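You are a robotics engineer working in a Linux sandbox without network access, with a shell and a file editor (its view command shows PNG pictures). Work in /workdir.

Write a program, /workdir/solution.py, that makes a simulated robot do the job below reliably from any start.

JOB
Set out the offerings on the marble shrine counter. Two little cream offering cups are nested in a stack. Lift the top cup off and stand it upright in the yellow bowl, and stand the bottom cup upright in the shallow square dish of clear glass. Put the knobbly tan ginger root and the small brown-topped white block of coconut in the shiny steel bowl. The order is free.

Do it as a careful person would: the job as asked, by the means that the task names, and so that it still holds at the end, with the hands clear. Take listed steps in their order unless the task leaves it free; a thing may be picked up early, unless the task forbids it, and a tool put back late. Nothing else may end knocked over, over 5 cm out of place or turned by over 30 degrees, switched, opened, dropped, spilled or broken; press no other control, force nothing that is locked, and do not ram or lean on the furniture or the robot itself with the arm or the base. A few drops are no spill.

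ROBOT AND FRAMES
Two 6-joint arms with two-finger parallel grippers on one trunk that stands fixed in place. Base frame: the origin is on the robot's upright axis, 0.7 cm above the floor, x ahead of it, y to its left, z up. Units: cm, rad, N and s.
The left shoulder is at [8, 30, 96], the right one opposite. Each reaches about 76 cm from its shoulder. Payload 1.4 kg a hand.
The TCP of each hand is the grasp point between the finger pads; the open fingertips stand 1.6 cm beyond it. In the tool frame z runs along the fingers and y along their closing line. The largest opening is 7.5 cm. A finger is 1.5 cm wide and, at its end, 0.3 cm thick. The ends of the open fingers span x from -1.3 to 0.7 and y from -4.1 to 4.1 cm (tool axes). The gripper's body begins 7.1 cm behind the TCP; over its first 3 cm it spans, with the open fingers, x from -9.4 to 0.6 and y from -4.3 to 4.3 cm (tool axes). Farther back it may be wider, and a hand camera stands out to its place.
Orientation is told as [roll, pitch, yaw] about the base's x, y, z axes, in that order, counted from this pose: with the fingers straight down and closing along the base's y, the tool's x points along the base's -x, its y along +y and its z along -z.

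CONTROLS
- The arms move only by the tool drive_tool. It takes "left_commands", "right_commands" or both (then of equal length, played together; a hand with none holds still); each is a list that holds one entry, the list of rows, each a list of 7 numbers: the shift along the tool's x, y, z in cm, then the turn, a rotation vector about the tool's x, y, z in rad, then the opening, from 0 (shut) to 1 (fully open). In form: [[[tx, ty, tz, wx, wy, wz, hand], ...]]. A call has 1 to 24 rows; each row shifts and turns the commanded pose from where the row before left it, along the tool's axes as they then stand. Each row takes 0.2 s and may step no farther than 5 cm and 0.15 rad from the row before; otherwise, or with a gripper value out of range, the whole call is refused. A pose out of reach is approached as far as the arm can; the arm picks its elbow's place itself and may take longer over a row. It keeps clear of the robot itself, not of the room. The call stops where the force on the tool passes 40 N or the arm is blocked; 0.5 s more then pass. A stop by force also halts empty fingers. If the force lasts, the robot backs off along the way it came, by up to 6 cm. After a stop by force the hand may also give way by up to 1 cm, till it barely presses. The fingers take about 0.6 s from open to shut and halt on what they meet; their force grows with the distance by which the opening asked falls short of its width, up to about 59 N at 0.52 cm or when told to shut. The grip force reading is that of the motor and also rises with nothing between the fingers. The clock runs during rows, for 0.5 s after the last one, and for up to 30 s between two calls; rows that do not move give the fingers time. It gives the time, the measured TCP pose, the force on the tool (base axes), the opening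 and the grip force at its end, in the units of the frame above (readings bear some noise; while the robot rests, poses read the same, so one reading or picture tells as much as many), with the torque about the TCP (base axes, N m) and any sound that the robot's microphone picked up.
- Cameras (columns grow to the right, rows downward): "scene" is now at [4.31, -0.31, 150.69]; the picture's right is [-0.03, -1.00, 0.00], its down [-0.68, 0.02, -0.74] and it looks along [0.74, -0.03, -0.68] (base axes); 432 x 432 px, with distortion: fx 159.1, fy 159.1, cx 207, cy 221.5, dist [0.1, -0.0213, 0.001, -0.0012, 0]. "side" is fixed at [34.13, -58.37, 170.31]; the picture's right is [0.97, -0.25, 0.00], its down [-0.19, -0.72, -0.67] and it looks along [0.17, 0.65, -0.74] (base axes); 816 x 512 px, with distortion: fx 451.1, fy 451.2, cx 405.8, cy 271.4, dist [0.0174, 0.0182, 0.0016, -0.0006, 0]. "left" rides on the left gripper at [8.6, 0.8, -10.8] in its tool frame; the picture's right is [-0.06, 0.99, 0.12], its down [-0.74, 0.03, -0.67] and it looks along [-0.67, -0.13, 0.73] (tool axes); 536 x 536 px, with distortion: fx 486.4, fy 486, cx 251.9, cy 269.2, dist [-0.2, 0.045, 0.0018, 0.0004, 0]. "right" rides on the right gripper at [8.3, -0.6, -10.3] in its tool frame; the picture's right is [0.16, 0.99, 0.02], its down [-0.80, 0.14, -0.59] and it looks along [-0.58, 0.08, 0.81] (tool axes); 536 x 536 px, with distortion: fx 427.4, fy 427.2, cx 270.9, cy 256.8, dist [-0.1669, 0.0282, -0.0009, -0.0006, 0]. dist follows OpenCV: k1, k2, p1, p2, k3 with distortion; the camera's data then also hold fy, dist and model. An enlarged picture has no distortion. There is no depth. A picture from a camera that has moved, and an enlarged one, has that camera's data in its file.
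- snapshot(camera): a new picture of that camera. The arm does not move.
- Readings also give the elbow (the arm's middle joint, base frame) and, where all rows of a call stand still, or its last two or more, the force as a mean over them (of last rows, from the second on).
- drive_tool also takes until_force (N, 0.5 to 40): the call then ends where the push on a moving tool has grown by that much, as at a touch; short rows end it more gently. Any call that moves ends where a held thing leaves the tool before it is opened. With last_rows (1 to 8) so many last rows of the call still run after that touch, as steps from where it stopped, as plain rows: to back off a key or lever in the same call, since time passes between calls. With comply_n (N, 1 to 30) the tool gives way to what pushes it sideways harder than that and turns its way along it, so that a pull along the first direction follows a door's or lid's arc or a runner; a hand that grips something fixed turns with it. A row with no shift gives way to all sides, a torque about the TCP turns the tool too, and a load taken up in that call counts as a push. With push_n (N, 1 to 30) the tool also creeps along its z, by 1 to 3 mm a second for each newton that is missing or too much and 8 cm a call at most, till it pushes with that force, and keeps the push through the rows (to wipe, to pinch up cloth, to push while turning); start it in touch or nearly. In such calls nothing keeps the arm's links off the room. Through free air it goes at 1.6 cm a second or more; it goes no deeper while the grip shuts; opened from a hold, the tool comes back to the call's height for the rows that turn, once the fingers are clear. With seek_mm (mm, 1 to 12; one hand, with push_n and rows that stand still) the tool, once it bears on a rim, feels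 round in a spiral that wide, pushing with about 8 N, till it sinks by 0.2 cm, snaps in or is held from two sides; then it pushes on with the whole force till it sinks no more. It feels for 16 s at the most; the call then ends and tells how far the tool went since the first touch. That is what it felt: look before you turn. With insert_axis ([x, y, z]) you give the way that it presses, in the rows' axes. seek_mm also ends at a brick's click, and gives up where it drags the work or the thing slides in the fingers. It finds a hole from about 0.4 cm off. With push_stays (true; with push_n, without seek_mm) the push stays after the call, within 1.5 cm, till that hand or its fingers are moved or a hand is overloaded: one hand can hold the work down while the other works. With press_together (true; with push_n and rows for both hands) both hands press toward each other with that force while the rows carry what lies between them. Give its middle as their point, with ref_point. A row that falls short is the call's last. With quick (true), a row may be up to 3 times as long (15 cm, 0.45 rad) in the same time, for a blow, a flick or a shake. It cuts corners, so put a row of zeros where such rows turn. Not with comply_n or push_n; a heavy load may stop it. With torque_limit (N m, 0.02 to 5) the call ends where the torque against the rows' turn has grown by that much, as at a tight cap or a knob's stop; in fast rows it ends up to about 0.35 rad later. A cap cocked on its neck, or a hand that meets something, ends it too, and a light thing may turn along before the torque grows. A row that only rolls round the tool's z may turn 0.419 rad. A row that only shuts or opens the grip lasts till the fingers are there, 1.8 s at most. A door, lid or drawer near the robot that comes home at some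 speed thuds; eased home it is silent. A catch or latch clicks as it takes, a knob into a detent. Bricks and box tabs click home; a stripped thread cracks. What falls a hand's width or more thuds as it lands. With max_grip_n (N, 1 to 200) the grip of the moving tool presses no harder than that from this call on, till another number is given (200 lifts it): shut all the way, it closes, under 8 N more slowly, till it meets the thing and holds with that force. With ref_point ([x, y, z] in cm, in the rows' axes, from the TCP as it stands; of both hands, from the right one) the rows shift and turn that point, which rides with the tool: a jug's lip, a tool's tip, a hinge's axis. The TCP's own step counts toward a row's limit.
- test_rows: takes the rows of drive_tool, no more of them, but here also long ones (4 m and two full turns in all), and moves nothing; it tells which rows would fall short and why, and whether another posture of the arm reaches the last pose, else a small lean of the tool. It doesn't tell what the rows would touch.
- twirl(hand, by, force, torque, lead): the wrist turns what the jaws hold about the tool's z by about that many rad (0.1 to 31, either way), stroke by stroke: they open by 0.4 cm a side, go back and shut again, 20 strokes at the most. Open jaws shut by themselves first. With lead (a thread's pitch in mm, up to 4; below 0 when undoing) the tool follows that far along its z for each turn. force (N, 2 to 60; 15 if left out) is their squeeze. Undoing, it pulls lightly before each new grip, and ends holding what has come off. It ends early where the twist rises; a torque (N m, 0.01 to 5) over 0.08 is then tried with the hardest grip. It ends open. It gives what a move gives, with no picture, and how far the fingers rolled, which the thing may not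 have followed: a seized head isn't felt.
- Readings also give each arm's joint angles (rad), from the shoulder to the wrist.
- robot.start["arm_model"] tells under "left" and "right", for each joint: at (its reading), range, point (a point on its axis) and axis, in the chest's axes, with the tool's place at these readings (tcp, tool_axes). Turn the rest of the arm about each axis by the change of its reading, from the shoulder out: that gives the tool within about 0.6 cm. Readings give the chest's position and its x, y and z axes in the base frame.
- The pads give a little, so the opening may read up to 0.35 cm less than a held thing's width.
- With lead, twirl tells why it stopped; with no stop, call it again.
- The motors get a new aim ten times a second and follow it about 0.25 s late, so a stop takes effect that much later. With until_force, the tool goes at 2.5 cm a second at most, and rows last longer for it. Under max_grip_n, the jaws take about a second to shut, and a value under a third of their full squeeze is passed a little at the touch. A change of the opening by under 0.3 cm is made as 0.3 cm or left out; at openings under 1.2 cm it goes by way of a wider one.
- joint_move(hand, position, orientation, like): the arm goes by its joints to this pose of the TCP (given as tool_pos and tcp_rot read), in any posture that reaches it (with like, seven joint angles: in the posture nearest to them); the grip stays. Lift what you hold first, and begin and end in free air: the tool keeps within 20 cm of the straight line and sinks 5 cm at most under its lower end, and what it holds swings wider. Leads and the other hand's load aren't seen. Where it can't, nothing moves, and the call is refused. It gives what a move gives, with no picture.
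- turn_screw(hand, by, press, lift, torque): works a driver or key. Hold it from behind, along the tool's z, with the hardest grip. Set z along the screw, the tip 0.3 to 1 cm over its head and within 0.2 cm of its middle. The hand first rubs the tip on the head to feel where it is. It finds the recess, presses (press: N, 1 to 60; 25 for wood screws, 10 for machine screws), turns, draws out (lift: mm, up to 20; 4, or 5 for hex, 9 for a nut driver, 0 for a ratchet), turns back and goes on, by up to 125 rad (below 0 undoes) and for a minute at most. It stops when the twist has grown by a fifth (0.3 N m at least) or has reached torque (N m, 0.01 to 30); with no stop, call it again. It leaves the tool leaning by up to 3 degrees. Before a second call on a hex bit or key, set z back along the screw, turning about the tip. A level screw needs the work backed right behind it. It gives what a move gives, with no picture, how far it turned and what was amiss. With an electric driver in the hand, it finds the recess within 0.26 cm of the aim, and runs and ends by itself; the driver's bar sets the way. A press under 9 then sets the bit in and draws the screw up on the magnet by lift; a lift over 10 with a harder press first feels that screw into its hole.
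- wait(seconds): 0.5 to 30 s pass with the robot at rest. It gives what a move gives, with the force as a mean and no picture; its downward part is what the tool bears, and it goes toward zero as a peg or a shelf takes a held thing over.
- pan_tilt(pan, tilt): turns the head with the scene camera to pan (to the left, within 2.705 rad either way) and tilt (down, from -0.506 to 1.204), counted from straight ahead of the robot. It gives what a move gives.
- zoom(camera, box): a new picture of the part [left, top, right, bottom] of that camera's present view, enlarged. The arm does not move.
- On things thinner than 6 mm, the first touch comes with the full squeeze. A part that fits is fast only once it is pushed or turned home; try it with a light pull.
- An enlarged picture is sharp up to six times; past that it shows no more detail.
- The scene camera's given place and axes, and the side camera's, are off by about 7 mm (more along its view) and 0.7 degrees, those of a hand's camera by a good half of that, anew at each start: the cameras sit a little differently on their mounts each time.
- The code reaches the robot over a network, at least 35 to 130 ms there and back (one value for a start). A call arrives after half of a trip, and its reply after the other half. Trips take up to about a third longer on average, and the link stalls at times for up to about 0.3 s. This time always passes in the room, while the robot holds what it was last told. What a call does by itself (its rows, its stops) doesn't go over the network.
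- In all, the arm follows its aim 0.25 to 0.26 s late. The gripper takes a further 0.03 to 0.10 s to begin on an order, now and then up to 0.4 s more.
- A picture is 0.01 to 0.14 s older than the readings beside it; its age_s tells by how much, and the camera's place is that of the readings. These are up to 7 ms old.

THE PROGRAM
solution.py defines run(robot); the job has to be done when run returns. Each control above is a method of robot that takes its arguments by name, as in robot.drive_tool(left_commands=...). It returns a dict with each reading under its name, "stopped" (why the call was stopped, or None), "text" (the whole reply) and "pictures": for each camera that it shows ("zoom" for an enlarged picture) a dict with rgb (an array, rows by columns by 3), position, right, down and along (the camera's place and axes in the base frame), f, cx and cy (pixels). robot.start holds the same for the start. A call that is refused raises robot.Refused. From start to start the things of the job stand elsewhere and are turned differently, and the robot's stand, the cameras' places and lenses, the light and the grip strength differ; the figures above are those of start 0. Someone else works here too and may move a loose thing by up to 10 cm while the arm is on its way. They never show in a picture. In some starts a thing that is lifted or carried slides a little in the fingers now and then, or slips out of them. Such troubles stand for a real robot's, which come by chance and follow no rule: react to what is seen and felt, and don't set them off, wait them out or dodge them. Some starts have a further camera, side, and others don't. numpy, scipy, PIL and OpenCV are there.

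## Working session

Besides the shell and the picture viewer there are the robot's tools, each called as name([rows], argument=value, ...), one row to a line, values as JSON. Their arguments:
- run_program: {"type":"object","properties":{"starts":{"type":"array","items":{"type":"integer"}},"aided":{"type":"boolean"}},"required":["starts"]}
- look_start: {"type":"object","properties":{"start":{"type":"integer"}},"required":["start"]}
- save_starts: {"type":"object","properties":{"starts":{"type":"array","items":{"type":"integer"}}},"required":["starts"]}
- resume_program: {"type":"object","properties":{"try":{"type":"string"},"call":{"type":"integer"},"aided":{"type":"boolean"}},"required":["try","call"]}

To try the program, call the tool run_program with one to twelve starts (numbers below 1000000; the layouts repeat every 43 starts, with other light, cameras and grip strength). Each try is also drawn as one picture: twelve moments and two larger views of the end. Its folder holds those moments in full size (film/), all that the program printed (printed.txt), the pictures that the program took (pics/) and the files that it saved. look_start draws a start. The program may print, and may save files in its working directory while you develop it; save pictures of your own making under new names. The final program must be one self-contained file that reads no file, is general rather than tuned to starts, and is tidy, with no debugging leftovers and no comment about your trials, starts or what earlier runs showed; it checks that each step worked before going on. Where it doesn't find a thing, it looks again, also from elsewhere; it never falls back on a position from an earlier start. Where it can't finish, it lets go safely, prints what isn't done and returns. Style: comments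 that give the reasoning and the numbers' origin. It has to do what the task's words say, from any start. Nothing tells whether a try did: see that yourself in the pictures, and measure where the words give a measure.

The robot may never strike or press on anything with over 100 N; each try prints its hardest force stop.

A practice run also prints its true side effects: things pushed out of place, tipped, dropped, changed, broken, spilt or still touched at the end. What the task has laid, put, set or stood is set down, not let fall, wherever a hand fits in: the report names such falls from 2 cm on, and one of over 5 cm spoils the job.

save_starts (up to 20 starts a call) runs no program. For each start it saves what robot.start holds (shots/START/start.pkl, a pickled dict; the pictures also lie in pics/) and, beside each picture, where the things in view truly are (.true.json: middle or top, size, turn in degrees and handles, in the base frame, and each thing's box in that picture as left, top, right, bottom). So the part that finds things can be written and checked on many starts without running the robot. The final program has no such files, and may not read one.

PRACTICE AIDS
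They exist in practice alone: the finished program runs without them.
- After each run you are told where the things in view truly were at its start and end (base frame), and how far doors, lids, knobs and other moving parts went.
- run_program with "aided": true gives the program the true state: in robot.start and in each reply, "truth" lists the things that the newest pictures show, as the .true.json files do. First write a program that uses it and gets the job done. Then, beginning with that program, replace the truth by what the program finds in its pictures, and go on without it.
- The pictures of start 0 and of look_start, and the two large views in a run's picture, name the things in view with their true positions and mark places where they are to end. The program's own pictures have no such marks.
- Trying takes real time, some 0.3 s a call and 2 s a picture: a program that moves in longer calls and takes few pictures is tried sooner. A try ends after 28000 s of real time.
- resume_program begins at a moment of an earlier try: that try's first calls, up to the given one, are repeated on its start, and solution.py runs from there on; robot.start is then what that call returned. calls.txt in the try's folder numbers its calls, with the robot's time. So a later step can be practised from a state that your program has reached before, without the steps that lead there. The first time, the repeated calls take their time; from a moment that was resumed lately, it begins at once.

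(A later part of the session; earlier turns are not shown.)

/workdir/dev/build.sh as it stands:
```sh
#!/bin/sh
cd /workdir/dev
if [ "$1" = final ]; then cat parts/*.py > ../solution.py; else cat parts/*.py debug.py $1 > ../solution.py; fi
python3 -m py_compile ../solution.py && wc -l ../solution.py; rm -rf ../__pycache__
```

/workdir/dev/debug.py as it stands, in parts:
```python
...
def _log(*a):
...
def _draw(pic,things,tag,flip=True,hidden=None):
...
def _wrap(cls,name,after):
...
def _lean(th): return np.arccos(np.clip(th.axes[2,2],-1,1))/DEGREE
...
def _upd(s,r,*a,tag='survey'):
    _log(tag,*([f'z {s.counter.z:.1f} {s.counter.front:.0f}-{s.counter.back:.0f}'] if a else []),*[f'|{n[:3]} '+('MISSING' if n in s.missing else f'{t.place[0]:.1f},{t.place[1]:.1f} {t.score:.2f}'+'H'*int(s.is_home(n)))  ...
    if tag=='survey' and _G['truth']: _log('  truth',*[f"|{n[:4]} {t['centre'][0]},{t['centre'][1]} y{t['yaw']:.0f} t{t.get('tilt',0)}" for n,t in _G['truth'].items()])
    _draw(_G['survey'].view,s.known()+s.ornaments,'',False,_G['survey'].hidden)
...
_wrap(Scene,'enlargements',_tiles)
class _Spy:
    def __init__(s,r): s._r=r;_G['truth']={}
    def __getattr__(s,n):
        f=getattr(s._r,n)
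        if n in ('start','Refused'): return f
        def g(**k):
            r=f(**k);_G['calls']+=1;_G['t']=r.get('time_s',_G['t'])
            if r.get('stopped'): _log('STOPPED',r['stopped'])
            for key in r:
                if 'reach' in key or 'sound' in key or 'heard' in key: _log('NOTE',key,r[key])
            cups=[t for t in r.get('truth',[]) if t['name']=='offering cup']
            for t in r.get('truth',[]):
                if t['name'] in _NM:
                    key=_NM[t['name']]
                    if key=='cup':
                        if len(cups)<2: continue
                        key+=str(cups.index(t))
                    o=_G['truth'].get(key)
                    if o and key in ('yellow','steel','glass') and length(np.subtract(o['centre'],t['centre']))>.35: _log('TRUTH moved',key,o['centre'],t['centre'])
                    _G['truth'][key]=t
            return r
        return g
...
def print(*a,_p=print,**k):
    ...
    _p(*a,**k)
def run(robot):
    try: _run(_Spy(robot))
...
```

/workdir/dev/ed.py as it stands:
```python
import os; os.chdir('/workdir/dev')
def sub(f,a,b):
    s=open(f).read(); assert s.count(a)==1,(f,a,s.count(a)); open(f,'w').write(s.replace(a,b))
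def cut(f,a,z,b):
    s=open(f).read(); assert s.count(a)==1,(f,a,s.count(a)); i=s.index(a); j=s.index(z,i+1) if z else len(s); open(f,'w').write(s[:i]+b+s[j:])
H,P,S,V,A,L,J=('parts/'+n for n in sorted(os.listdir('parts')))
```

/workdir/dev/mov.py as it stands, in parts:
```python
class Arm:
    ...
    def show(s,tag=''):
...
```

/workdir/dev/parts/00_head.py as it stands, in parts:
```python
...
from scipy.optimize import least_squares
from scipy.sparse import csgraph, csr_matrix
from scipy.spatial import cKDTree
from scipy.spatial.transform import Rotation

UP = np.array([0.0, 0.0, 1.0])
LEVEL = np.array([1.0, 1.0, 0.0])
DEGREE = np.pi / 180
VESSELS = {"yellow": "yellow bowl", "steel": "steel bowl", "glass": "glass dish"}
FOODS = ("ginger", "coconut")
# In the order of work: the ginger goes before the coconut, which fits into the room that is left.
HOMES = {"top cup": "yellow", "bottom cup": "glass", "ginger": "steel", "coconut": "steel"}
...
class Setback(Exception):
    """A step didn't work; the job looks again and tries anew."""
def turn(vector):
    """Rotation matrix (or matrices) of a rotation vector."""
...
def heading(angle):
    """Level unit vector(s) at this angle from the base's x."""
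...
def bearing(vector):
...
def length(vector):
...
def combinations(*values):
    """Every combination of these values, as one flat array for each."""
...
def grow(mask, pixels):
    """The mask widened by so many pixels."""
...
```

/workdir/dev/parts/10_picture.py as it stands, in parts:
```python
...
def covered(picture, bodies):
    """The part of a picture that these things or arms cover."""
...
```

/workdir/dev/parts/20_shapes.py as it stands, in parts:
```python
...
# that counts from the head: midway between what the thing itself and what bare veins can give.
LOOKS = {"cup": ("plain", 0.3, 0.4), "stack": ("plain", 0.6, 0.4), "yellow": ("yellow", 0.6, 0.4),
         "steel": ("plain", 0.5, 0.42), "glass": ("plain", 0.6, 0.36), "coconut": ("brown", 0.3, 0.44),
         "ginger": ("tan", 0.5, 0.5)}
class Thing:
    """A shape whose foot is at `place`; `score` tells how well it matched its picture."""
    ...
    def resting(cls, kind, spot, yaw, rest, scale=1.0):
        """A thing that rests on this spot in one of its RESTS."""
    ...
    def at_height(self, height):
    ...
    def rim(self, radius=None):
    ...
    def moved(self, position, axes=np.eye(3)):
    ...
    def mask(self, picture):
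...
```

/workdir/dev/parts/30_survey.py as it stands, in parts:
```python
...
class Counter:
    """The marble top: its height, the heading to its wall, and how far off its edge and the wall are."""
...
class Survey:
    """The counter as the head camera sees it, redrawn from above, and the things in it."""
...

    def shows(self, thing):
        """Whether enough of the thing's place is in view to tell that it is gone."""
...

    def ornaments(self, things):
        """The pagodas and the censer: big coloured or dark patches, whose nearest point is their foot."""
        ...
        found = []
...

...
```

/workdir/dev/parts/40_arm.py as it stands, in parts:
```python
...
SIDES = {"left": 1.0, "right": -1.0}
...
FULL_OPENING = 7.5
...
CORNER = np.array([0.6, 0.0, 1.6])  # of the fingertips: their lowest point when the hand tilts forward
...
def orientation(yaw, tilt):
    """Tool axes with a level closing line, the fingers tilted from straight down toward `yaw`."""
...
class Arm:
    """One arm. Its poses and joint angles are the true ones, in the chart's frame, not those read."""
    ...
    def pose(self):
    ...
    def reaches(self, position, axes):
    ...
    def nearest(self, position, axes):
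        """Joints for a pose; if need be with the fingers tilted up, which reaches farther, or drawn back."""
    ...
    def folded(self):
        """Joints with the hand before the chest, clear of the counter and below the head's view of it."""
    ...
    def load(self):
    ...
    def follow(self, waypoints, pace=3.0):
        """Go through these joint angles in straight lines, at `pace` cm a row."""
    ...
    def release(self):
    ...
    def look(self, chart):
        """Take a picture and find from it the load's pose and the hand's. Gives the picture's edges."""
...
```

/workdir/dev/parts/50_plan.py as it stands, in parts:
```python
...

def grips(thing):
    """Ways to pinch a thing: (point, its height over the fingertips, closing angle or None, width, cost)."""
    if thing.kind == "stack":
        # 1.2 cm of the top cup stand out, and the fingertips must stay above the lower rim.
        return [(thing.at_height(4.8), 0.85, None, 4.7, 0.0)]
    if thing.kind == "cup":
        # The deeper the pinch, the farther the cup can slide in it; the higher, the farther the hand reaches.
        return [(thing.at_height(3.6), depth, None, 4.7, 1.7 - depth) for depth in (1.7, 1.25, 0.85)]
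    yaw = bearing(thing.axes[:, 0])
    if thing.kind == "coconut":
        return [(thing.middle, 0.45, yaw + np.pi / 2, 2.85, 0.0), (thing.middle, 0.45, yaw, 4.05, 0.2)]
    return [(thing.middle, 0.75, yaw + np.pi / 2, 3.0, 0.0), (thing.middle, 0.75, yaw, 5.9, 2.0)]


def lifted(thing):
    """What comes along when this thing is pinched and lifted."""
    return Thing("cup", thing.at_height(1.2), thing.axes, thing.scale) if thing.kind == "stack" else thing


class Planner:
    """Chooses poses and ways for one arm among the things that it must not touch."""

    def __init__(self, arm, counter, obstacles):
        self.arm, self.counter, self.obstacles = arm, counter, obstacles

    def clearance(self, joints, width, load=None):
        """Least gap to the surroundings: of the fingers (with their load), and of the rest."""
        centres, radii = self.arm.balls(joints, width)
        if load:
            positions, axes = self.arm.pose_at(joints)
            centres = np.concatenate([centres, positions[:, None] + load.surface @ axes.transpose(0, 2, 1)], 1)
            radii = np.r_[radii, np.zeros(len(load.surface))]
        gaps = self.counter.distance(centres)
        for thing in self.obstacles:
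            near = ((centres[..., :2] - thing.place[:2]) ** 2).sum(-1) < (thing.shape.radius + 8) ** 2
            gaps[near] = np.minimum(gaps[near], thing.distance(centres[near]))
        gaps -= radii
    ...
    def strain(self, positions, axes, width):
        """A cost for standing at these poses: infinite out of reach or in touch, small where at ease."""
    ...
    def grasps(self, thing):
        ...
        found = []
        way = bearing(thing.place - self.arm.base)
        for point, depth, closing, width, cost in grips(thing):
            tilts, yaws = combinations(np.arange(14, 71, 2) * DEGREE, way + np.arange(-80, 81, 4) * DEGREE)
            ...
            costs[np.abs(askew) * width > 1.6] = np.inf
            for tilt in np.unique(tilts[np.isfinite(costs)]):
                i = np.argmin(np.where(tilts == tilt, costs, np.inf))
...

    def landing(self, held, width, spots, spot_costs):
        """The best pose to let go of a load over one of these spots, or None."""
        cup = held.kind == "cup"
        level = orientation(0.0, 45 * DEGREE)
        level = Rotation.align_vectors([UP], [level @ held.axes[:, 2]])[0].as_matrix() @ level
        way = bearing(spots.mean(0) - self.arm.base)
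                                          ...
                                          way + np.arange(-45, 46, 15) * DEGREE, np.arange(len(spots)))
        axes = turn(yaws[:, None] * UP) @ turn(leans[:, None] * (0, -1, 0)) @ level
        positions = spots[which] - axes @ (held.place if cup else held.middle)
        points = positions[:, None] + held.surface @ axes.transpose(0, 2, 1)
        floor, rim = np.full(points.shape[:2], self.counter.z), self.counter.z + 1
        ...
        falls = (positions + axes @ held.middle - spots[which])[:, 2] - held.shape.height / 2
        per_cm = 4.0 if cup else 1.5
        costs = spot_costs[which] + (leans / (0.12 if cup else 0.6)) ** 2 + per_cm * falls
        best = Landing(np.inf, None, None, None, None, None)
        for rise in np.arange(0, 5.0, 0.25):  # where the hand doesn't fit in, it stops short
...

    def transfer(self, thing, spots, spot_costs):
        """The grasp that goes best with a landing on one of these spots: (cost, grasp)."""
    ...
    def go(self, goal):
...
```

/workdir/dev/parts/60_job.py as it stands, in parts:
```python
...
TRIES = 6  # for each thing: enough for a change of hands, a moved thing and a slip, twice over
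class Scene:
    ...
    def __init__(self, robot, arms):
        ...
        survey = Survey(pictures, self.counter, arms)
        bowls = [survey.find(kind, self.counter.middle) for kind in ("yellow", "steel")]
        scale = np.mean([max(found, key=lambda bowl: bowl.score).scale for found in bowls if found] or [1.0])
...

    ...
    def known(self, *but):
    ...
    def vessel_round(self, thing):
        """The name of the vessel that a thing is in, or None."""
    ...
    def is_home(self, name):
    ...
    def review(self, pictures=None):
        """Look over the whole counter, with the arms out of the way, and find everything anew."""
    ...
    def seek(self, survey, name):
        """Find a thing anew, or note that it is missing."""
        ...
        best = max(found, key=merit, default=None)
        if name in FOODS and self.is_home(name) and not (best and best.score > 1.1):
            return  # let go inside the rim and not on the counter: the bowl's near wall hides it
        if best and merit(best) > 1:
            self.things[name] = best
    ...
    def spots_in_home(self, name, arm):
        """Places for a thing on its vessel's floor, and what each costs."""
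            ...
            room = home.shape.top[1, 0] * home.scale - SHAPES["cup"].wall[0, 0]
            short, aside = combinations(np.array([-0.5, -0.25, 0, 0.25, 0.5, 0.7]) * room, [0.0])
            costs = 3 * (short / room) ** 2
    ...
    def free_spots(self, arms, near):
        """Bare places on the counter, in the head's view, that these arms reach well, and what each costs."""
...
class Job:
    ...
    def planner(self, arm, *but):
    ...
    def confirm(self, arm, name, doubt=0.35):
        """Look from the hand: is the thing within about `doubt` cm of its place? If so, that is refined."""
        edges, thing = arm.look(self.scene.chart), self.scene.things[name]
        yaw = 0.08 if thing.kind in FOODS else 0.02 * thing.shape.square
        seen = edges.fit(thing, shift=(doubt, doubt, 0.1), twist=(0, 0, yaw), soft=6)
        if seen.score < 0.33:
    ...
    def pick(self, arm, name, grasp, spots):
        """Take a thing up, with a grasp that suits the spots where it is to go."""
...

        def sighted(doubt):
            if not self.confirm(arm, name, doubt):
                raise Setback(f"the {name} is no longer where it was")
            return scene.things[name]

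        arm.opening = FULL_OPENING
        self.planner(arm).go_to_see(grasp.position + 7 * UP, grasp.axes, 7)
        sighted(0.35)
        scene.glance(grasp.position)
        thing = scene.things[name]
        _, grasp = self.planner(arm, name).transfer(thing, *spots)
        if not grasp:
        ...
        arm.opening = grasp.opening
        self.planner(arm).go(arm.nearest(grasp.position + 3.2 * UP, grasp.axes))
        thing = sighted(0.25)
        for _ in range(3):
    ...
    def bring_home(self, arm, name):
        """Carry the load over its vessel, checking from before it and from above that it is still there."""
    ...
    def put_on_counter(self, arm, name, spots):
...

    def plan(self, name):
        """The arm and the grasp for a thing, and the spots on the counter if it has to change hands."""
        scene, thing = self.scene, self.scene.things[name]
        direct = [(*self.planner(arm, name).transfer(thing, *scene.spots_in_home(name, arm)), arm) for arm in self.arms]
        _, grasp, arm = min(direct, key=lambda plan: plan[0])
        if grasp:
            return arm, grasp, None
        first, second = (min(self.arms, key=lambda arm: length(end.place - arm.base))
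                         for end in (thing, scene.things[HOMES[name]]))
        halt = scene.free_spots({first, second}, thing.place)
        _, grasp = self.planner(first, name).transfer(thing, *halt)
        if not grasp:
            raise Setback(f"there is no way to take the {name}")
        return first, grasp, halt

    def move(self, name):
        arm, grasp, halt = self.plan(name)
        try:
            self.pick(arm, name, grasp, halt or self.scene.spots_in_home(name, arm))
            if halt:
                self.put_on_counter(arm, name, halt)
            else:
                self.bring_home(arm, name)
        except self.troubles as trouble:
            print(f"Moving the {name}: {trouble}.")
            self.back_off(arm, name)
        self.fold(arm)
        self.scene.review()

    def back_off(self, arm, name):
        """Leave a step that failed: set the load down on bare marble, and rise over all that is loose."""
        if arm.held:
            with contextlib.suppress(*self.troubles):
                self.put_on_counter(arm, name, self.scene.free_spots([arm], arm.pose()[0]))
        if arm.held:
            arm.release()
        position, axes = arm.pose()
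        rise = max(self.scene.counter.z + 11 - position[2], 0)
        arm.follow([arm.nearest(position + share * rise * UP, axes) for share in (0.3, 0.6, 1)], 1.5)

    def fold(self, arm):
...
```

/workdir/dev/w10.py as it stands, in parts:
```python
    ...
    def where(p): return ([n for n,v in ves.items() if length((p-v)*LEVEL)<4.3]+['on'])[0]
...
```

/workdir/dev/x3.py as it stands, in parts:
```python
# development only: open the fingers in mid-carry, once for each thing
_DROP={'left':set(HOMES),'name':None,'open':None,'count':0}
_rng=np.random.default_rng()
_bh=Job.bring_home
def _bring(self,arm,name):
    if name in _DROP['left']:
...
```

```bash
cd /workdir/dev && python3 - <<'EOF'
from ed import *
sub(S,'"stack": ("plain", 0.6, 0.4)','"stack": ("plain", 0.6, 0.37)')
sub(S,'"steel": ("plain", 0.5, 0.42)','"steel": ("plain", 0.5, 0.38)')
cut(L,'def grips(thing):','def lifted','''def grips(thing):
    """Ways to pinch a thing: (point, its height over the fingertips, closing angle or None, width, cost)."""
    if thing.kind == "stack":
        # 1.2 cm of the top cup stand out, and the fingertips must stay above the lower rim.
        return [(thing.at_height(4.8), 0.85, None, 4.7, 0.0)]
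    if thing.kind == "cup":
        # The deeper the pinch, the farther the cup can slide in it; the higher, the farther the hand reaches.
        return [(thing.at_height(3.6), depth, None, 4.7, 1.7 - depth) for depth in (1.7, 1.25, 0.85)]
    along = bearing(thing.axes[:, int(abs(thing.axes[2, 0]) > 0.5)])  # its longest level axis
    if thing.kind == "coconut":
        return [(thing.middle, 0.45, closing, np.ptp(thing.surface @ heading(closing)), cost)
                for closing, cost in ((along + np.pi / 2, 0.0), (along, 0.2))]
    return [(thing.middle, 0.75, along + np.pi / 2, 3.0, 0.0), (thing.middle, 0.75, along, 5.9, 2.0)]


def pinches(thing, way):
    """Families of tool poses that pinch a thing: (tilts to it, positions, axes, width, opening, costs)."""
    if thing.kind == "cup" and not thing.upright:
        # Across the rim as ever, but from any side that is free, with the rim in the middle of the pads' tips.
        tilts, sides = combinations(np.arange(-20, 121, 5) * DEGREE, np.arange(0, 360, 4) * DEGREE)
        axes = thing.axes @ orientation(sides, tilts)
        for play, cost in ((1.8, 0.0), (1.0, 1.5)):
            yield tilts, thing.at_height(3.6) - axes @ (-0.25, 0, 0.9), axes, 4.7, 4.7 + play, cost
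        return
    for point, depth, closing, width, cost in grips(thing):
        tilts, yaws = combinations(np.arange(14, 71, 2) * DEGREE, way + np.arange(-80, 81, 4) * DEGREE)
        askew = 0 * yaws if closing is None else np.abs((yaws - closing) % np.pi - np.pi / 2) * width
        axes = orientation(yaws, tilts)
        # The point goes in the middle of the stretch that the pads have at its height.
        ahead = np.clip(depth / np.tan(2 * tilts), -0.4, 0.6)
        positions = point - depth * UP - ahead[:, None] * heading(yaws) - axes @ CORNER
        costs = np.where(askew < 1.6, cost + (askew / 0.7) ** 2 + (tilts - 40 * DEGREE) ** 2, np.inf)
        yield tilts, positions, axes, width, min(width + (1.8 if closing is None else 2.8), FULL_OPENING), costs


''')
cut(L,'        way = bearing(thing.place - self.arm.base)\n        for point','            for tilt in np.unique','''        for tilts, positions, axes, width, opening, costs in pinches(thing, bearing(thing.place - self.arm.base)):
            costs = costs + self.strain(positions, axes, opening)
''')
cut(L,'        level = orientation(0.0, 45 * DEGREE)\n','        axes = turn(yaws[:, None] * UP)','''        level, leans = orientation(0.0, 45 * DEGREE), np.arange(-27, 34, 6)
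        if cup:
            level = Rotation.align_vectors([UP], [level @ held.axes[:, 2]])[0].as_matrix() @ level
            # A cup rocks back upright from a lean of up to 39 degrees, which helps to stand a fallen one up.
            leans = np.arange(-9, 10, 3) * (1 if spots[0, 2] > self.counter.z else 3)
        way = bearing(spots.mean(0) - self.arm.base)
        leans, yaws, which = combinations(leans * DEGREE, way + np.arange(-45, 46, 15) * DEGREE, np.arange(len(spots)))
''')
sub(L,'(leans / (0.12 if cup else 0.6)) ** 2','(leans / (0.12 if cup else 1.0)) ** 2')
EOF
cat > w11.py <<'EOF'
from lib import *
class R: start=pickle.load(open('../shots/4300/start.pkl','rb'))
arms=[Arm(R,h) for h in SIDES]
c=Counter(95,0,float(sys.argv[1]),83)
for y in (-30,-15,0):
  for x in (54,58,62,66,70):
    row=[]
    for yaw in range(-180,180,20):
        cup=Thing.resting('cup',np.array([x,y,95.]),yaw*DEGREE,(0,75));best=(np.inf,None,None)
        for a in arms:
            spots=np.array([[c.front+d,a.base[1]+s,95] for d in (5.5,8) for s in(-5,0)]);P=Planner(a,c,[])
            k,g=P.transfer(cup,spots,np.zeros(4))
            if k<best[0]: best=k,g,a
        row.append('   -   ' if best[1] is None else f"{best[2].hand[0]}{np.degrees(np.arctan2(-best[1].held.axes[0,2],-best[1].held.axes[2,2])):3.0f}:{best[0]:2.0f}")
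    print(x,y,*row)
EOF
python3 w11.py 48; python3 - <<'EOF'
import json,glob
for d in sorted(glob.glob('/workdir/shots/*')):
    seen={}
    for f in glob.glob(d+'/pics/*.true.json'):
        j=json.load(open(f));j=j if isinstance(j,list) else j.get('things',j)
        for t in j: seen[t['name']]=t
    if 'offering vase' in seen: print(d,{n[:10]:t['centre'][:2] for n,t in seen.items()})
EOF
```

```text
54 -30 r 20: 0 r 20: 1 r 20: 1 r 70: 0 r 75: 0 r 85: 0 r 95: 0 r 95: 0 r 95: 0 r 95: 0 r 95: 0 r 95: 0 r 95: 0 r 85: 0 r 75: 0 r 70: 0 l 20: 1 r 20: 1
58 -30 r 20: 1 r 10: 3 r 10: 5 r 70: 0 r 75: 0 r 95: 0 r 95: 0 r 95: 1 r105: 3 r105: 3 r105: 3 r 95: 1 r 95: 0 r 95: 0 r 75: 0 r 70: 0 r 10: 5 r 10: 3
62 -30    -       -       -    r 45: 0 r 75: 1 r 95: 3 r 95: 3 r105: 3 r105: 4 r115: 8 r105: 4 r105: 3 r 95: 3 r 95: 3 r 75: 1 r 45: 0    -       -   
66 -30    -       -       -    r 40: 1    -       -    r115:11 r115: 9 r115: 9 r120:17 r115: 9 r115: 9 r115:11    -       -    r 40: 1    -       -   
70 -30    -       -       -       -       -       -       -       -       -       -       -       -       -       -       -       -       -       -   
54 -15 r 20: 0 r 20: 0 r 20: 1 r 10: 4 r 70: 0 r 75: 0 r 95: 0 r 95: 0 r 95: 0 r 95: 1 r105: 2 r 95: 1 r 95: 0 r 95: 0 r 80: 0 r 65: 0 r 65: 0 l 20: 1
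58 -15 r 20: 1 r 10: 3 r 10: 5    -    r 55: 0 r 75: 1 r 95: 1 r 95: 1 r105: 3 r105: 3 r115: 8 r105: 3 r105: 3 r 95: 1 r 90: 1 r 75: 0 r 55: 0 l 10: 3
62 -15    -       -       -       -    r 40: 1 r 80: 3 r115:11 r105: 4 r115: 9 r115: 8 r115: 8 r115: 8 r105: 4 r115:10    -    r 70: 3 r 45: 0    -   
66 -15    -       -       -       -       -       -       -    r120:20 r120:18 r120:18    -    r120:18 r120:19    -       -       -    r 40: 1    -   
70 -15    -       -       -       -       -       -       -       -       -       -       -       -       -       -       -       -       -       -   
54 0 r 20: 1 r 20: 0 r 20: 1 l 80: 3 l 95: 3 r 55: 1 r 75: 3 r 95: 3 r105: 4 l105: 4 l105: 4 l 95: 3 l 75: 3 l 55: 1 r 95: 3 r 80: 3 l 20: 1 l 20: 0
58 0 l 20: 1 l 20: 2 l 60: 3    -    r 35: 3 r 60: 3 l115: 9 l120:17 r115:11 r115: 9 l115:11 r120:17 r115: 9 l 60: 3 l 35: 3    -    r 60: 3 l 10: 3
62 0    -       -       -       -    r 40: 3    -    l120:20    -       -    l120:20    -       -    r120:20    -    l 40: 3    -       -       -   
66 0    -       -       -       -       -       -       -       -       -       -       -       -       -       -       -       -       -       -   
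70 0    -       -       -       -       -       -       -       -       -       -       -       -       -       -       -       -       -       -   
/workdir/shots/1 {'offering c': [46.5, -0.7], 'yellow dis': [43.0, -13.4], 'glass asht': [49.1, -34.7], 'fresh ging': [60.2, 27.3], 'weighing b': [55.7, 10.6], 'dried coco': [51.1, 29.1], 'offering v': [42.5, -72.1], 'pagoda orn': [61.2, -22.3], 'incense bo': [58.3, 54.0]}
/workdir/shots/27 {'offering c': [38.9, 11.1], 'yellow dis': [41.1, -5.5], 'glass asht': [37.1, -22.7], 'fresh ging': [49.1, 54.7], 'weighing b': [52.3, 16.2], 'dried coco': [49.0, 41.5], 'offering v': [41.9, -60.9], 'pagoda orn': [56.7, -16.7], 'incense bo': [42.6, 67.3]}
/workdir/shots/4301 {'offering c': [46.5, -0.7], 'yellow dis': [43.0, -13.4], 'glass asht': [49.1, -34.7], 'fresh ging': [60.2, 27.3], 'weighing b': [55.7, 10.6], 'dried coco': [51.1, 29.1], 'offering v': [42.5, -72.1], 'pagoda orn': [61.2, -22.3], 'incense bo': [58.3, 54.0]}
/workdir/shots/4327 {'offering c': [38.9, 11.1], 'yellow dis': [41.1, -5.5], 'glass asht': [37.1, -22.7], 'fresh ging': [49.1, 54.7], 'weighing b': [52.3, 16.2], 'dried coco': [49.0, 41.5], 'offering v': [41.9, -60.9], 'pagoda orn': [56.7, -16.7], 'incense bo': [42.6, 67.3]}
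/workdir/shots/8601 {'offering c': [46.5, -0.7], 'yellow dis': [43.0, -13.4], 'glass asht': [49.1, -34.7], 'fresh ging': [60.2, 27.3], 'weighing b': [55.7, 10.6], 'dried coco': [51.1, 29.1], 'offering v': [42.5, -72.1], 'pagoda orn': [61.2, -22.3], 'incense bo': [58.3, 54.0]}
```

```bash
cd /workdir/dev && python3 - <<'EOF'
from ed import *
sub(H,'from scipy.sparse import csgraph, csr_matrix\nfrom scipy.spatial import cKDTree\n','')
sub(H,'FOODS = ("ginger", "coconut")\n','BOWLS = ("yellow", "steel")\nFOODS = ("ginger", "coconut")\n')
sub(L,'''    if thing.kind == "cup":
        # The deeper''','''    if thing.kind == "cup" and not thing.upright:  # on its head
        return [(thing.middle, 0.7, None, 4.3, 0.0)]
    if thing.kind == "cup":
        # The deeper''')
sub(L,'''    if thing.kind == "cup" and not thing.upright:
        # Across the rim as ever''','''    if thing.kind == "cup" and abs(thing.axes[2, 2]) < 0.5:
        # On its side: across the rim as ever''')
cut(L,'        cup = held.kind == "cup"\n','        points = positions[:, None] + held.surface','''        level, leans, lean_costs = attitudes(held, spots[0, 2] > self.counter.z + 0.1)
        way = bearing(spots.mean(0) - self.arm.base)
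        lean, yaws, which = combinations(np.arange(len(leans)), way + np.arange(-45, 46, 15) * DEGREE,
                                         np.arange(len(spots)))
        axes = turn(yaws[:, None] * UP) @ turn(leans[lean, None] * (0, -DEGREE, 0)) @ level
        positions = spots[which] - axes @ held.middle
''')
sub(L,'''        per_cm = 4.0 if cup else 1.5
        costs = spot_costs[which] + (leans / (0.12 if cup else 1.0)) ** 2 + per_cm * falls
''','''        per_cm = 4.0 if held.kind == "cup" else 1.5
        costs = spot_costs[which] + lean_costs[lean] + per_cm * falls
''')
sub(L,'''def lifted(thing):''','''def attitudes(held, in_vessel):
    """How a load may be held to be let go: tool axes, leans from them (degrees) and what each lean costs."""
    level = orientation(0.0, 45 * DEGREE)
    if held.kind in FOODS:
        leans = np.arange(-27, 34, 6)
        return level, leans, (leans / 60) ** 2
    level = orientation(0.0, np.arctan2(-held.axes[0, 2], -held.axes[2, 2]))  # the cup is then upright
    if in_vessel:
        leans = np.arange(-9, 10, 3)
        return level, leans, (leans / 7) ** 2
    # By its shape, a cup rocks back onto its foot from up to 39 degrees, and falls onto its side from up
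    # to 128. A fallen cup that can't be stood up at one go is laid down nearer, for a second go.
    leans = np.r_[-27:28:9, 72:121:8, -120:-71:8]
    return level, leans, np.where(np.abs(leans) < 39, (leans / 7) ** 2, 25 + ((np.abs(leans) - 75) / 15) ** 2)


def lifted(thing):''')
sub(J,'[-0.5, -0.25, 0, 0.25, 0.5, 0.7]','[-0.5, -0.25, 0, 0.25, 0.5, 0.8]')
sub(J,'for kind in ("yellow", "steel")]','for kind in BOWLS]')
cut(V,'    def shows(self, thing):','    def ornaments','''    def shows(self, thing, others=()):
        """Whether enough of the thing's place is in view to tell that it is gone."""
        area = thing.mask(self.view)
        return (area & ~self.hidden & ~covered(self.view, others)).sum() > 0.75 * area.sum()

''')
sub(J,'''        if name in FOODS and self.is_home(name) and not (best and best.score > 1.1):
            return  # let go inside the rim and not on the counter: the bowl's near wall hides it
''','''        # A bowl's wall may hide what is behind it, and a food that was let go in it; a cup in it must show.
        excused = (name in HOMES.keys() - self.missing and (name in FOODS or not self.vessel_round(last))
                   and not survey.shows(last, self.known(name)))
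        if excused and not (best and best.score > 1.1):
            return
''')
cut(J,'''        yaw = 0.08 if thing.kind in FOODS else''','        seen = edges.fit','''        yaw = 0.08 if thing.kind in FOODS or not thing.upright else 0.02 * thing.shape.square
''')
cut(J,'        def sighted(doubt):','        arm.opening = FULL_OPENING','''        def sighted(doubt):
            bowl = scene.vessel_round(scene.things[name])
            if bowl in BOWLS:  # its wall hides the thing from the hand, so the bowl stands in for it
                before = scene.things[bowl].place
                self.confirm(arm, bowl, doubt)
                scene.things[name] = scene.things[name].moved(scene.things[bowl].place - before)
            elif not self.confirm(arm, name, doubt):
                raise Setback(f"the {name} is no longer where it was")
            return scene.things[name]

''')
sub(J,'''        self.planner(arm).go(arm.nearest(grasp.position + 3.2 * UP, grasp.axes))
''','''        along_pads = UP - grasp.axes[2, 1] * grasp.axes[:, 1]
        self.planner(arm).go(arm.nearest(grasp.position + 3.2 * along_pads, grasp.axes))
''')
cut(J,'    def plan(self, name):','def run(robot)','''    def plan(self, name):
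        """The arm and the grasp for a thing, and the spots on the counter if it can't go home at one go."""
        scene, thing = self.scene, self.scene.things[name]

        def cheapest(halts):
            plans = [(*self.planner(arm, name).transfer(thing, *(halt or scene.spots_in_home(name, arm))), arm, halt)
                     for arm, halt in halts]
            return min(plans, key=lambda plan: plan[0])[1:]

        if name in FOODS or thing.upright:
            grasp, arm, halt = cheapest((arm, None) for arm in self.arms)
            if not grasp:  # the arm that reaches it passes it to the one that reaches its vessel
                first, second = (min(self.arms, key=lambda arm: length(end.place - arm.base))
                                 for end in (thing, scene.things[HOMES[name]]))
                grasp, arm, halt = cheapest([(first, scene.free_spots({first, second}, thing.place))])
        else:  # near its shoulder and the counter's edge, a hand can tilt most either way to stand a cup up
            grasp, arm, halt = cheapest((arm, scene.free_spots([arm], arm.base)) for arm in self.arms)
        if not grasp:
            raise Setback(f"there is no way to take the {name}")
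        return grasp, arm, halt

    def move(self, name):
        grasp, arm, halt = self.plan(name)
        scene, delivered = self.scene, False
        try:
            self.pick(arm, name, grasp, halt or scene.spots_in_home(name, arm))
            if halt:
                self.put_on_counter(arm, name, halt)
            else:
                self.bring_home(arm, name)
                delivered = True
        except self.troubles as trouble:
            print(f"Moving the {name}: {trouble}.")
            if name in scene.missing:  # the search for it begins under the hand
                scene.things[name] = scene.things[name].moved(arm.pose()[0] - scene.things[name].middle)
            self.back_off(arm, name)
        self.fold(arm)
        if not delivered:  # it may now rest in another way, so it is searched for afresh
            scene.missing.add(name)
        scene.review()

    def back_off(self, arm, name):
        """Leave a step that failed: set the load down on bare marble, and rise over all that is loose."""
        for _ in range(2):
            if arm.held:
                with contextlib.suppress(*self.troubles):
                    self.put_on_counter(arm, name, self.scene.free_spots([arm], arm.pose()[0]))
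        with contextlib.suppress(*self.troubles):
            if arm.held:
                arm.release()
            position, axes = arm.pose()
            rise = max(self.scene.counter.z + 11 - position[2], 0)
            arm.follow([arm.nearest(position + share * rise * UP, axes) for share in (0.3, 0.6, 1)], 1.5)

    def fold(self, arm):
        for _ in range(3):
            with contextlib.suppress(*self.troubles):
                self.planner(arm).go(arm.folded())
                break
            self.back_off(arm, None)
        arm.trim = np.zeros(6)

    def search(self, names):
        """Look again for things that aren't seen: from the head, then all round from each hand."""
        scene, counter = self.scene, self.scene.counter
        scene.review()
        for arm in self.arms:
            post = arm.base * LEVEL + 33 * counter.inward + (counter.z + 18) * UP
            for aside in (-50, 0, 50):  # a hand's camera spans 60 degrees
                if names & scene.missing:
                    yaw = counter.yaw + SIDES[arm.hand] * aside * DEGREE
                    arm.opening = FULL_OPENING
                    self.planner(arm).go(arm.nearest(post, orientation(yaw, 30 * DEGREE)))
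                    edges = arm.look(scene.chart)
                    edges.picture.valid = ~grow(edges.hidden, 6)
                    survey = Survey([edges.picture], counter, [other for other in self.arms if other is not arm])
                    for name in names & scene.missing:
                        scene.seek(survey, name)
            self.fold(arm)

    def work(self):
        scene, tries = self.scene, dict.fromkeys(HOMES, 0)
        while True:
            undone = [name for name in HOMES if not scene.is_home(name)]
            ready = [name for name in undone if name in scene.things and tries[name] < TRIES]
            if not ready:
                break
            name = min(ready, key=tries.get)
            needed = {name, HOMES[name]}
            tries[name] += 1
            try:
                if needed & scene.missing:
                    self.search(needed)
                if needed & scene.missing:
                    tries[name] += 2
                else:
                    self.move(name)
            except self.troubles as trouble:
                print(f"Moving the {name}: {trouble}.")
                for arm in self.arms:
                    self.fold(arm)
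        for name in undone:
            print(f"Not done: the {name} isn't seen in the {VESSELS[HOMES[name]]}.")


''')
s=open('debug.py').read()
s=s.replace("{t.score:.2f}'+'H'*int(s.is_home(n))","{t.score:.2f}'+'H'*int(s.is_home(n))+('' if t.upright else f' L{_lean(t):.0f}/{bearing(t.axes[:,2])/DEGREE:.0f}')")
s=s.replace("class _Spy:","""def _seek(s,r,sv,name):
    if sv.view.position[2]<140:
        _log('  handseek',name,name not in s.missing,s.things[name].place,s.things[name].score);_draw(sv.view,s.known(),'',False,sv.hidden)
_wrap(Scene,'seek',_seek)
class _Spy:""")
open('debug.py','w').write(s)
s=open('x3.py').read()
s=s.replace("_DROP={'left':set(HOMES),'name':None,'open':None,'count':0}\n_rng=np.random.default_rng()\n","_rng=np.random.default_rng()\n_DROP={'left':{str(_rng.choice(['top cup','top cup','bottom cup'])),str(_rng.choice(FOODS))},'name':None,'open':None,'count':0}\n")
open('x3.py','w').write(s)
EOF
sed -i "s/for y in (-30,-15,0):/for y in (-15,):/" w11.py; python3 w11.py 48; sed 's/(0,75)/(180,0)/; s/range(-180,180,20)/(0,)/; s/for y in (-15,)/for y in (-30,-15,0)/' w11.py > w12.py; python3 w12.py 48 | tr '\n' '|';  python3 w12.py 32 | tr '\n' '|'; sh build.sh x3.py
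```

```text
54 -15 r 20: 0 r 20: 0 r 20: 1 r 10: 4 r 70: 0 r 75: 0 r 95: 0 r 95: 0 r 95: 0 r 95: 1 r105: 2 r 95: 1 r 95: 0 r 95: 0 r 80: 0 r 65: 0 r 65: 0 l 20: 1
58 -15 r 20: 1 r 10: 2 r 10: 5 r-20:26 r 55: 0 r 75: 1 r 95: 1 r 95: 1 r105: 3 r105: 3 r115: 8 r105: 3 r105: 3 r 95: 1 r 90: 1 r 75: 0 r 55: 0 l 10: 3
62 -15 r-20:26 r-20:26 r-20:26 r-20:26 r 40: 1 r 80: 3 r115:11 r105: 4 r115: 8 r115: 8 r115: 8 r115: 8 r105: 4 r115: 9    -    r 70: 3 r 45: 0 r-20:26
66 -15 r-20:26 r-20:26 r-20:26 r-20:26    -       -       -    r120:19 r120:18 r120:18    -    r120:18 r120:18    -       -       -    r 40: 1 r-20:26
70 -15 r-20:26 r-20:26 r-20:26 r-20:29    -       -       -       -       -       -       -       -       -       -       -       -       -    r-20:26
54 -30 r-162:33|58 -30 r-152:35|62 -30 r-144:39|66 -30 r-140:45|70 -30    -   |54 -15 r-160:33|58 -15 r-150:36|62 -15 r-144:39|66 -15    -   |70 -15    -   |54 0 l-144:39|58 0 r-140:45|62 0    -   |66 0    -   |70 0    -   |54 -30 r-164:33|58 -30 r-156:36|62 -30 r-148:40|66 -30    -   |70 -30    -   |54 -15 r-156:36|58 -15 r-148:39|62 -15 r-144:52|66 -15    -   |70 -15    -   |54 0 l-146:42|58 0    -   |62 0    -   |66 0    -   |70 0    -   |1703 ../solution.py
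```

run_program(starts=[17,18,19,21,24,25,26,27], aided=true)

```text
start 17: the program ran to its end; ended at 406 s after 247 calls; force stops 0; side effects: none; picture: runs/019_start17/film.png
truly, at the start (base frame, cm): offering cup middle [53.5, -3.2, 98.6], turned 177.0 degrees; yellow dish middle [50.3, -15.1, 98.7], turned 7.0 degrees; offering cup middle [53.5, -3.2, 97.4], turned 177.0 degrees; glass ashtray middle [54.3, -32.3, 96.9], turned 111.0 degrees; fresh ginger root middle [59.7, 31.0, 96.7], turned -143.0 degrees; weighing bowl middle [68.5, 15.6, 98.4], turned 170.0 degrees; dried coconut piece middle [51.8, 35.3, 96.4], turned 138.0 degrees; incense bowl middle [60.3, 54.4, 100.2], turned 175.0 degrees; pagoda ornament middle [71.6, 32.2, 108.5], turned 155.0 degrees; pagoda ornament middle [72.6, -30.2, 110.8], turned -177.0 degrees
truly, at the end (base frame, cm): offering cup middle [50.6, -15.2, 97.8], turned 166.0 degrees; yellow dish middle [50.3, -15.1, 98.7], turned 7.0 degrees; offering cup middle [52.6, -3.8, 97.4], turned 177.0 degrees; glass ashtray middle [54.3, -32.3, 96.9], turned 111.0 degrees; fresh ginger root middle [68.3, 13.6, 97.1], turned -171.0 degrees; weighing bowl middle [68.6, 15.6, 98.4], turned 170.0 degrees; dried coconut piece middle [68.6, 17.0, 96.8], turned 179.0 degrees
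Moving the top cup: the load slipped out of the right hand.
Moving the ginger: the load slipped out of the left hand.
Moving the bottom cup: the bottom cup is no longer where it was.
Moving the bottom cup: the bottom cup is no longer where it was.
Moving the bottom cup: the bottom cup is no longer where it was.
Moving the bottom cup: the bottom cup is no longer where it was.
Moving the bottom cup: the bottom cup is no longer where it was.
Moving the bottom cup: the bottom cup is no longer where it was.
Not done: the bottom cup isn't seen in the glass dish.

start 18: the program ran to its end; ended at 293 s after 176 calls; force stops 0; side effects: offering cup tipped; offering cup was dropped, not set down; offering cup was let fall 9 cm into its place; picture: runs/019_start18/film.png
truly, at the start (base frame, cm): offering cup middle [50.4, -9.1, 97.1], turned 180.0 degrees; yellow dish middle [60.0, -16.1, 97.2], turned -176.0 degrees; offering cup middle [50.4, -9.1, 95.9], turned 180.0 degrees; glass ashtray middle [53.6, -31.0, 95.4], turned 9.0 degrees; fresh ginger root middle [50.7, 27.1, 95.2], turned -97.0 degrees; weighing bowl middle [61.5, -0.1, 96.9], turned -172.0 degrees; dried coconut piece middle [58.5, 29.4, 94.9], turned 124.0 degrees; incense bowl middle [56.1, 46.7, 98.6], turned -178.0 degrees; pagoda ornament middle [69.8, -35.1, 109.1], turned -179.0 degrees; pagoda ornament middle [70.6, 33.5, 105.6], turned -160.0 degrees
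truly, at the end (base frame, cm): offering cup middle [53.8, -21.5, 95.9], turned -109.0 degrees; yellow dish middle [60.6, -15.9, 97.2], turned -175.0 degrees; offering cup middle [53.4, -31.0, 96.8], turned 159.0 degrees; glass ashtray middle [53.6, -31.0, 95.4], turned 9.0 degrees; fresh ginger root middle [61.6, -1.9, 95.7], turned -62.0 degrees; weighing bowl middle [61.6, -0.4, 96.9], turned -173.0 degrees; dried coconut piece middle [61.8, -2.3, 97.9], turned 44.0 degrees
Moving the top cup: the load slipped out of the right hand.
Moving the ginger: the load slipped out of the left hand.
Moving the coconut: the coconut is no longer where it was.
Moving the top cup: there is no way to take the top cup.
Moving the top cup: there is no way to take the top cup.
Moving the top cup: there is no way to take the top cup.
Moving the top cup: there is no way to take the top cup.
Moving the top cup: there is no way to take the top cup.
Not done: the top cup isn't seen in the yellow bowl.

start 19: the program ran to its end; ended at 297 s after 188 calls; force stops 0; side effects: none; picture: runs/019_start19/film.png
truly, at the start (base frame, cm): offering cup middle [56.5, -1.1, 98.2], turned -174.0 degrees; yellow dish middle [65.2, -13.2, 98.3], turned -169.0 degrees; offering cup middle [56.5, -1.1, 97.0], turned -174.0 degrees; glass ashtray middle [64.6, -35.9, 96.5], turned 11.0 degrees; fresh ginger root middle [57.1, 42.1, 96.3], turned 168.0 degrees; weighing bowl middle [68.8, 16.5, 98.0], turned 10.0 degrees; dried coconut piece middle [55.4, 25.4, 96.0], turned -60.0 degrees; incense bowl middle [54.0, 57.1, 99.8], turned -169.0 degrees; pagoda ornament middle [76.6, -26.3, 110.1], turned 134.0 degrees; pagoda ornament middle [68.3, 36.5, 107.7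], turned 178.0 degrees; pagoda ornament middle [77.1, -47.1, 115.9], turned 144.0 degrees
truly, at the end (base frame, cm): offering cup middle [65.9, -13.1, 97.4], turned -91.0 degrees; yellow dish middle [65.4, -13.1, 98.3], turned -169.0 degrees; offering cup middle [65.0, -35.9, 97.9], turned 152.0 degrees; glass ashtray middle [64.6, -35.9, 96.5], turned 11.0 degrees; fresh ginger root middle [68.7, 18.1, 96.9], turned 176.0 degrees; weighing bowl middle [68.9, 16.5, 98.0], turned 10.0 degrees; dried coconut piece middle [68.5, 15.0, 97.4], turned 26.0 degrees
Moving the top cup: the load slipped out of the right hand.
Moving the coconut: the load slipped out of the left hand.

start 21: the program ran to its end; ended at 254 s after 157 calls; force stops 0; side effects: offering cup tipped; offering cup was dropped, not set down; offering cup was let fall 6 cm into its place; picture: runs/019_start21/film.png
truly, at the start (base frame, cm): offering cup middle [59.6, -9.5, 98.4], turned 179.0 degrees; yellow dish middle [60.2, -22.4, 98.4], turned -143.0 degrees; offering cup middle [59.6, -9.5, 97.2], turned 179.0 degrees; glass ashtray middle [58.5, -39.3, 96.7], turned 167.0 degrees; fresh ginger root middle [68.8, 19.1, 96.5], turned 86.0 degrees; weighing bowl middle [68.2, 5.1, 98.2], turned -60.0 degrees; dried coconut piece middle [62.5, 28.1, 96.2], turned 49.0 degrees; incense bowl middle [64.2, 46.5, 99.9], turned 161.0 degrees; pagoda ornament middle [73.3, -29.7, 111.4], turned 146.0 degrees; pagoda ornament middle [75.9, 28.9, 107.5], turned 149.0 degrees
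truly, at the end (base frame, cm): offering cup middle [60.5, -22.9, 97.6], turned 129.0 degrees; yellow dish middle [59.5, -24.1, 98.4], turned -159.0 degrees; offering cup middle [59.5, -40.0, 98.1], turned 148.0 degrees; glass ashtray middle [58.5, -39.3, 96.7], turned 167.0 degrees; fresh ginger root middle [69.0, 4.1, 98.5], turned 52.0 degrees; weighing bowl middle [68.2, 5.1, 98.2], turned -60.0 degrees; dried coconut piece middle [68.4, 5.3, 96.6], turned -26.0 degrees
Moving the top cup: the load slipped out of the right hand.
Moving the ginger: the load slipped out of the left hand.
Moving the top cup: there is no way to take the top cup.
Moving the top cup: there is no way to take the top cup.
Moving the top cup: there is no way to take the top cup.
Moving the top cup: there is no way to take the top cup.
Moving the top cup: there is no way to take the top cup.
Not done: the top cup isn't seen in the yellow bowl.

start 24: the program ran to its end; ended at 462 s after 210 calls; force stops 0; side effects: offering cup was dropped, not set down; offering cup was let fall 7 cm into its place; picture: runs/019_start24/film.png
truly, at the start (base frame, cm): offering cup middle [58.9, -4.8, 97.4], turned -173.0 degrees; yellow dish middle [61.0, -15.3, 97.5], turned -72.0 degrees; offering cup middle [58.9, -4.8, 96.3], turned -173.0 degrees; glass ashtray middle [65.7, -34.9, 95.8], turned 77.0 degrees; fresh ginger root middle [56.9, 24.5, 95.6], turned -65.0 degrees; weighing bowl middle [54.0, 9.5, 97.2], turned 108.0 degrees; dried coconut piece middle [49.6, 35.4, 95.3], turned 49.0 degrees; incense bowl middle [57.9, 52.1, 99.0], turned -166.0 degrees; pagoda ornament middle [70.5, 33.5, 106.8], turned -135.0 degrees; pagoda ornament middle [79.3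, -19.8, 109.7], turned 155.0 degrees
truly, at the end (base frame, cm): offering cup middle [61.9, -14.9, 96.7], turned -166.0 degrees; yellow dish middle [61.0, -15.3, 97.5], turned -72.0 degrees; offering cup middle [66.9, -35.7, 97.2], turned -162.0 degrees; glass ashtray middle [65.7, -34.9, 95.8], turned 77.0 degrees; fresh ginger root middle [53.3, 8.4, 96.0], turned -91.0 degrees; weighing bowl middle [54.0, 9.4, 97.2], turned 107.0 degrees; dried coconut piece middle [55.6, 10.0, 96.9], turned 15.0 degrees
Moving the top cup: the cups don't come apart.
Moving the coconut: the load slipped out of the left hand.
Moving the top cup: the load slipped out of the right hand.
Not done: the coconut isn't seen in the steel bowl.

start 25: the program ran to its end; ended at 509 s after 244 calls; force stops 0; side effects: offering cup was dropped, not set down; offering cup was let fall 7 cm into its place; picture: runs/019_start25/film.png
truly, at the start (base frame, cm): offering cup middle [54.7, 0.8, 98.9], turned -175.0 degrees; yellow dish middle [55.5, -12.5, 99.0], turned 123.0 degrees; offering cup middle [54.7, 0.8, 97.8], turned -175.0 degrees; glass ashtray middle [70.3, -32.4, 97.3], turned 179.0 degrees; fresh ginger root middle [50.2, 36.7, 97.1], turned -75.0 degrees; weighing bowl middle [59.2, 13.0, 98.8], turned 18.0 degrees; dried coconut piece middle [59.2, 34.4, 96.8], turned -84.0 degrees; incense bowl middle [54.0, 59.1, 100.5], turned 155.0 degrees; pagoda ornament middle [70.8, 36.0, 107.4], turned -179.0 degrees
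truly, at the end (base frame, cm): offering cup middle [55.6, -12.3, 98.2], turned 167.0 degrees; yellow dish middle [55.5, -12.5, 99.0], turned 123.0 degrees; offering cup middle [55.6, -12.3, 99.5], turned 134.0 degrees; glass ashtray middle [70.3, -32.4, 97.3], turned 179.0 degrees; fresh ginger root middle [59.4, 12.2, 97.5], turned -67.0 degrees; weighing bowl middle [59.2, 13.0, 98.8], turned 18.0 degrees; dried coconut piece middle [59.9, 10.9, 99.4], turned -142.0 degrees
Moving the top cup: the load slipped out of the right hand.
Moving the bottom cup: the glass dish is no longer where it was.
Moving the coconut: the load slipped out of the left hand.
Moving the top cup: the top cup is no longer where it was.
Moving the bottom cup: there is no way to take the bottom cup.
Not done: the bottom cup isn't seen in the glass dish.

start 26: the program ran to its end; ended at 513 s after 222 calls; force stops 0; side effects: offering cup was dropped, not set down; offering cup was let fall 7 cm into its place; fresh ginger root was let fall 5 cm into its place; picture: runs/019_start26/film.png
truly, at the start (base frame, cm): offering cup middle [54.4, -0.7, 98.0], turned -177.0 degrees; yellow dish middle [56.3, -12.0, 98.0], turned 135.0 degrees; offering cup middle [54.4, -0.7, 96.8], turned -177.0 degrees; glass ashtray middle [58.7, -35.2, 96.3], turned 80.0 degrees; fresh ginger root middle [47.0, 21.8, 96.1], turned 93.0 degrees; weighing bowl middle [67.5, 8.5, 97.8], turned 27.0 degrees; dried coconut piece middle [57.0, 45.8, 95.8], turned 178.0 degrees; incense bowl middle [57.1, 56.6, 99.5], turned 172.0 degrees; pagoda ornament middle [69.9, 35.1, 106.9], turned -176.0 degrees; pagoda ornament middle [73.1, -26.9, 109.4], turned -165.0 degrees
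truly, at the end (base frame, cm): offering cup middle [57.7, -10.9, 97.2], turned 163.0 degrees; yellow dish middle [56.3, -12.0, 98.0], turned 135.0 degrees; offering cup middle [57.7, -10.9, 98.5], turned 167.0 degrees; glass ashtray middle [58.7, -35.2, 96.3], turned 80.0 degrees; fresh ginger root middle [64.1, 29.6, 96.1], turned 179.0 degrees; weighing bowl middle [67.5, 8.5, 97.8], turned 27.0 degrees; dried coconut piece middle [67.7, 8.1, 96.2], turned 102.0 degrees
Moving the top cup: the load slipped out of the right hand.
Moving the ginger: the load slipped out of the left hand.
Moving the bottom cup: the load slipped out of the right hand.
Not done: the bottom cup isn't seen in the glass dish.
Not done: the ginger isn't seen in the steel bowl.

start 27: the program ran to its end; ended at 337 s after 218 calls; force stops 0; side effects: offering cup was dropped, not set down; offering cup was let fall 6 cm into its place; picture: runs/019_start27/film.png
truly, at the start (base frame, cm): offering cup middle [38.9, 11.1, 98.8], turned -180.0 degrees; yellow dish middle [41.1, -5.5, 98.8], turned 60.0 degrees; offering cup middle [38.9, 11.1, 97.6], turned -180.0 degrees; glass ashtray middle [37.1, -22.7, 97.0], turned 167.0 degrees; fresh ginger root middle [49.1, 54.7, 96.9], turned -67.0 degrees; weighing bowl middle [52.3, 16.2, 98.6], turned -90.0 degrees; dried coconut piece middle [49.0, 41.5, 96.6], turned 33.0 degrees; offering vase middle [41.9, -60.9, 104.7], turned 127.0 degrees; pagoda ornament middle [58.2, 49.3, 107.4], turned -180.0 degrees; pagoda ornament middle [56.6, -38.0, 114.8], turned 139.0 degrees; incense bowl middle [42.6, 67.3, 100.3], turned -176.0 degrees; pagoda ornament middle [59.1, -70.7, 119.5], turned -180.0 degrees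; pagoda ornament middle [56.7, -16.7, 110.9], turned -150.0 degrees
truly, at the end (base frame, cm): offering cup middle [41.0, -5.3, 98.0], turned 166.0 degrees; yellow dish middle [41.1, -5.5, 98.8], turned 60.0 degrees; offering cup middle [40.9, 5.5, 97.6], turned 175.0 degrees; glass ashtray middle [37.1, -22.7, 97.0], turned 167.0 degrees; fresh ginger root middle [52.8, 14.5, 98.8], turned -74.0 degrees; weighing bowl middle [52.3, 16.1, 98.6], turned -90.0 degrees; dried coconut piece middle [52.2, 16.9, 97.0], turned -64.0 degrees; pagoda ornament middle [56.7, -16.7, 110.9], turned -150.0 degrees; pagoda ornament middle [56.6, -38.0, 114.8], turned 139.0 degrees
Moving the bottom cup: the load slipped out of the right hand.
Moving the ginger: the load slipped out of the left hand.
Moving the bottom cup: the bottom cup is no longer where it was.
Moving the bottom cup: the bottom cup is no longer where it was.
Moving the bottom cup: the bottom cup is no longer where it was.
Moving the bottom cup: the bottom cup is no longer where it was.
Moving the bottom cup: the bottom cup is no longer where it was.
Not done: the bottom cup isn't seen in the glass dish.
```

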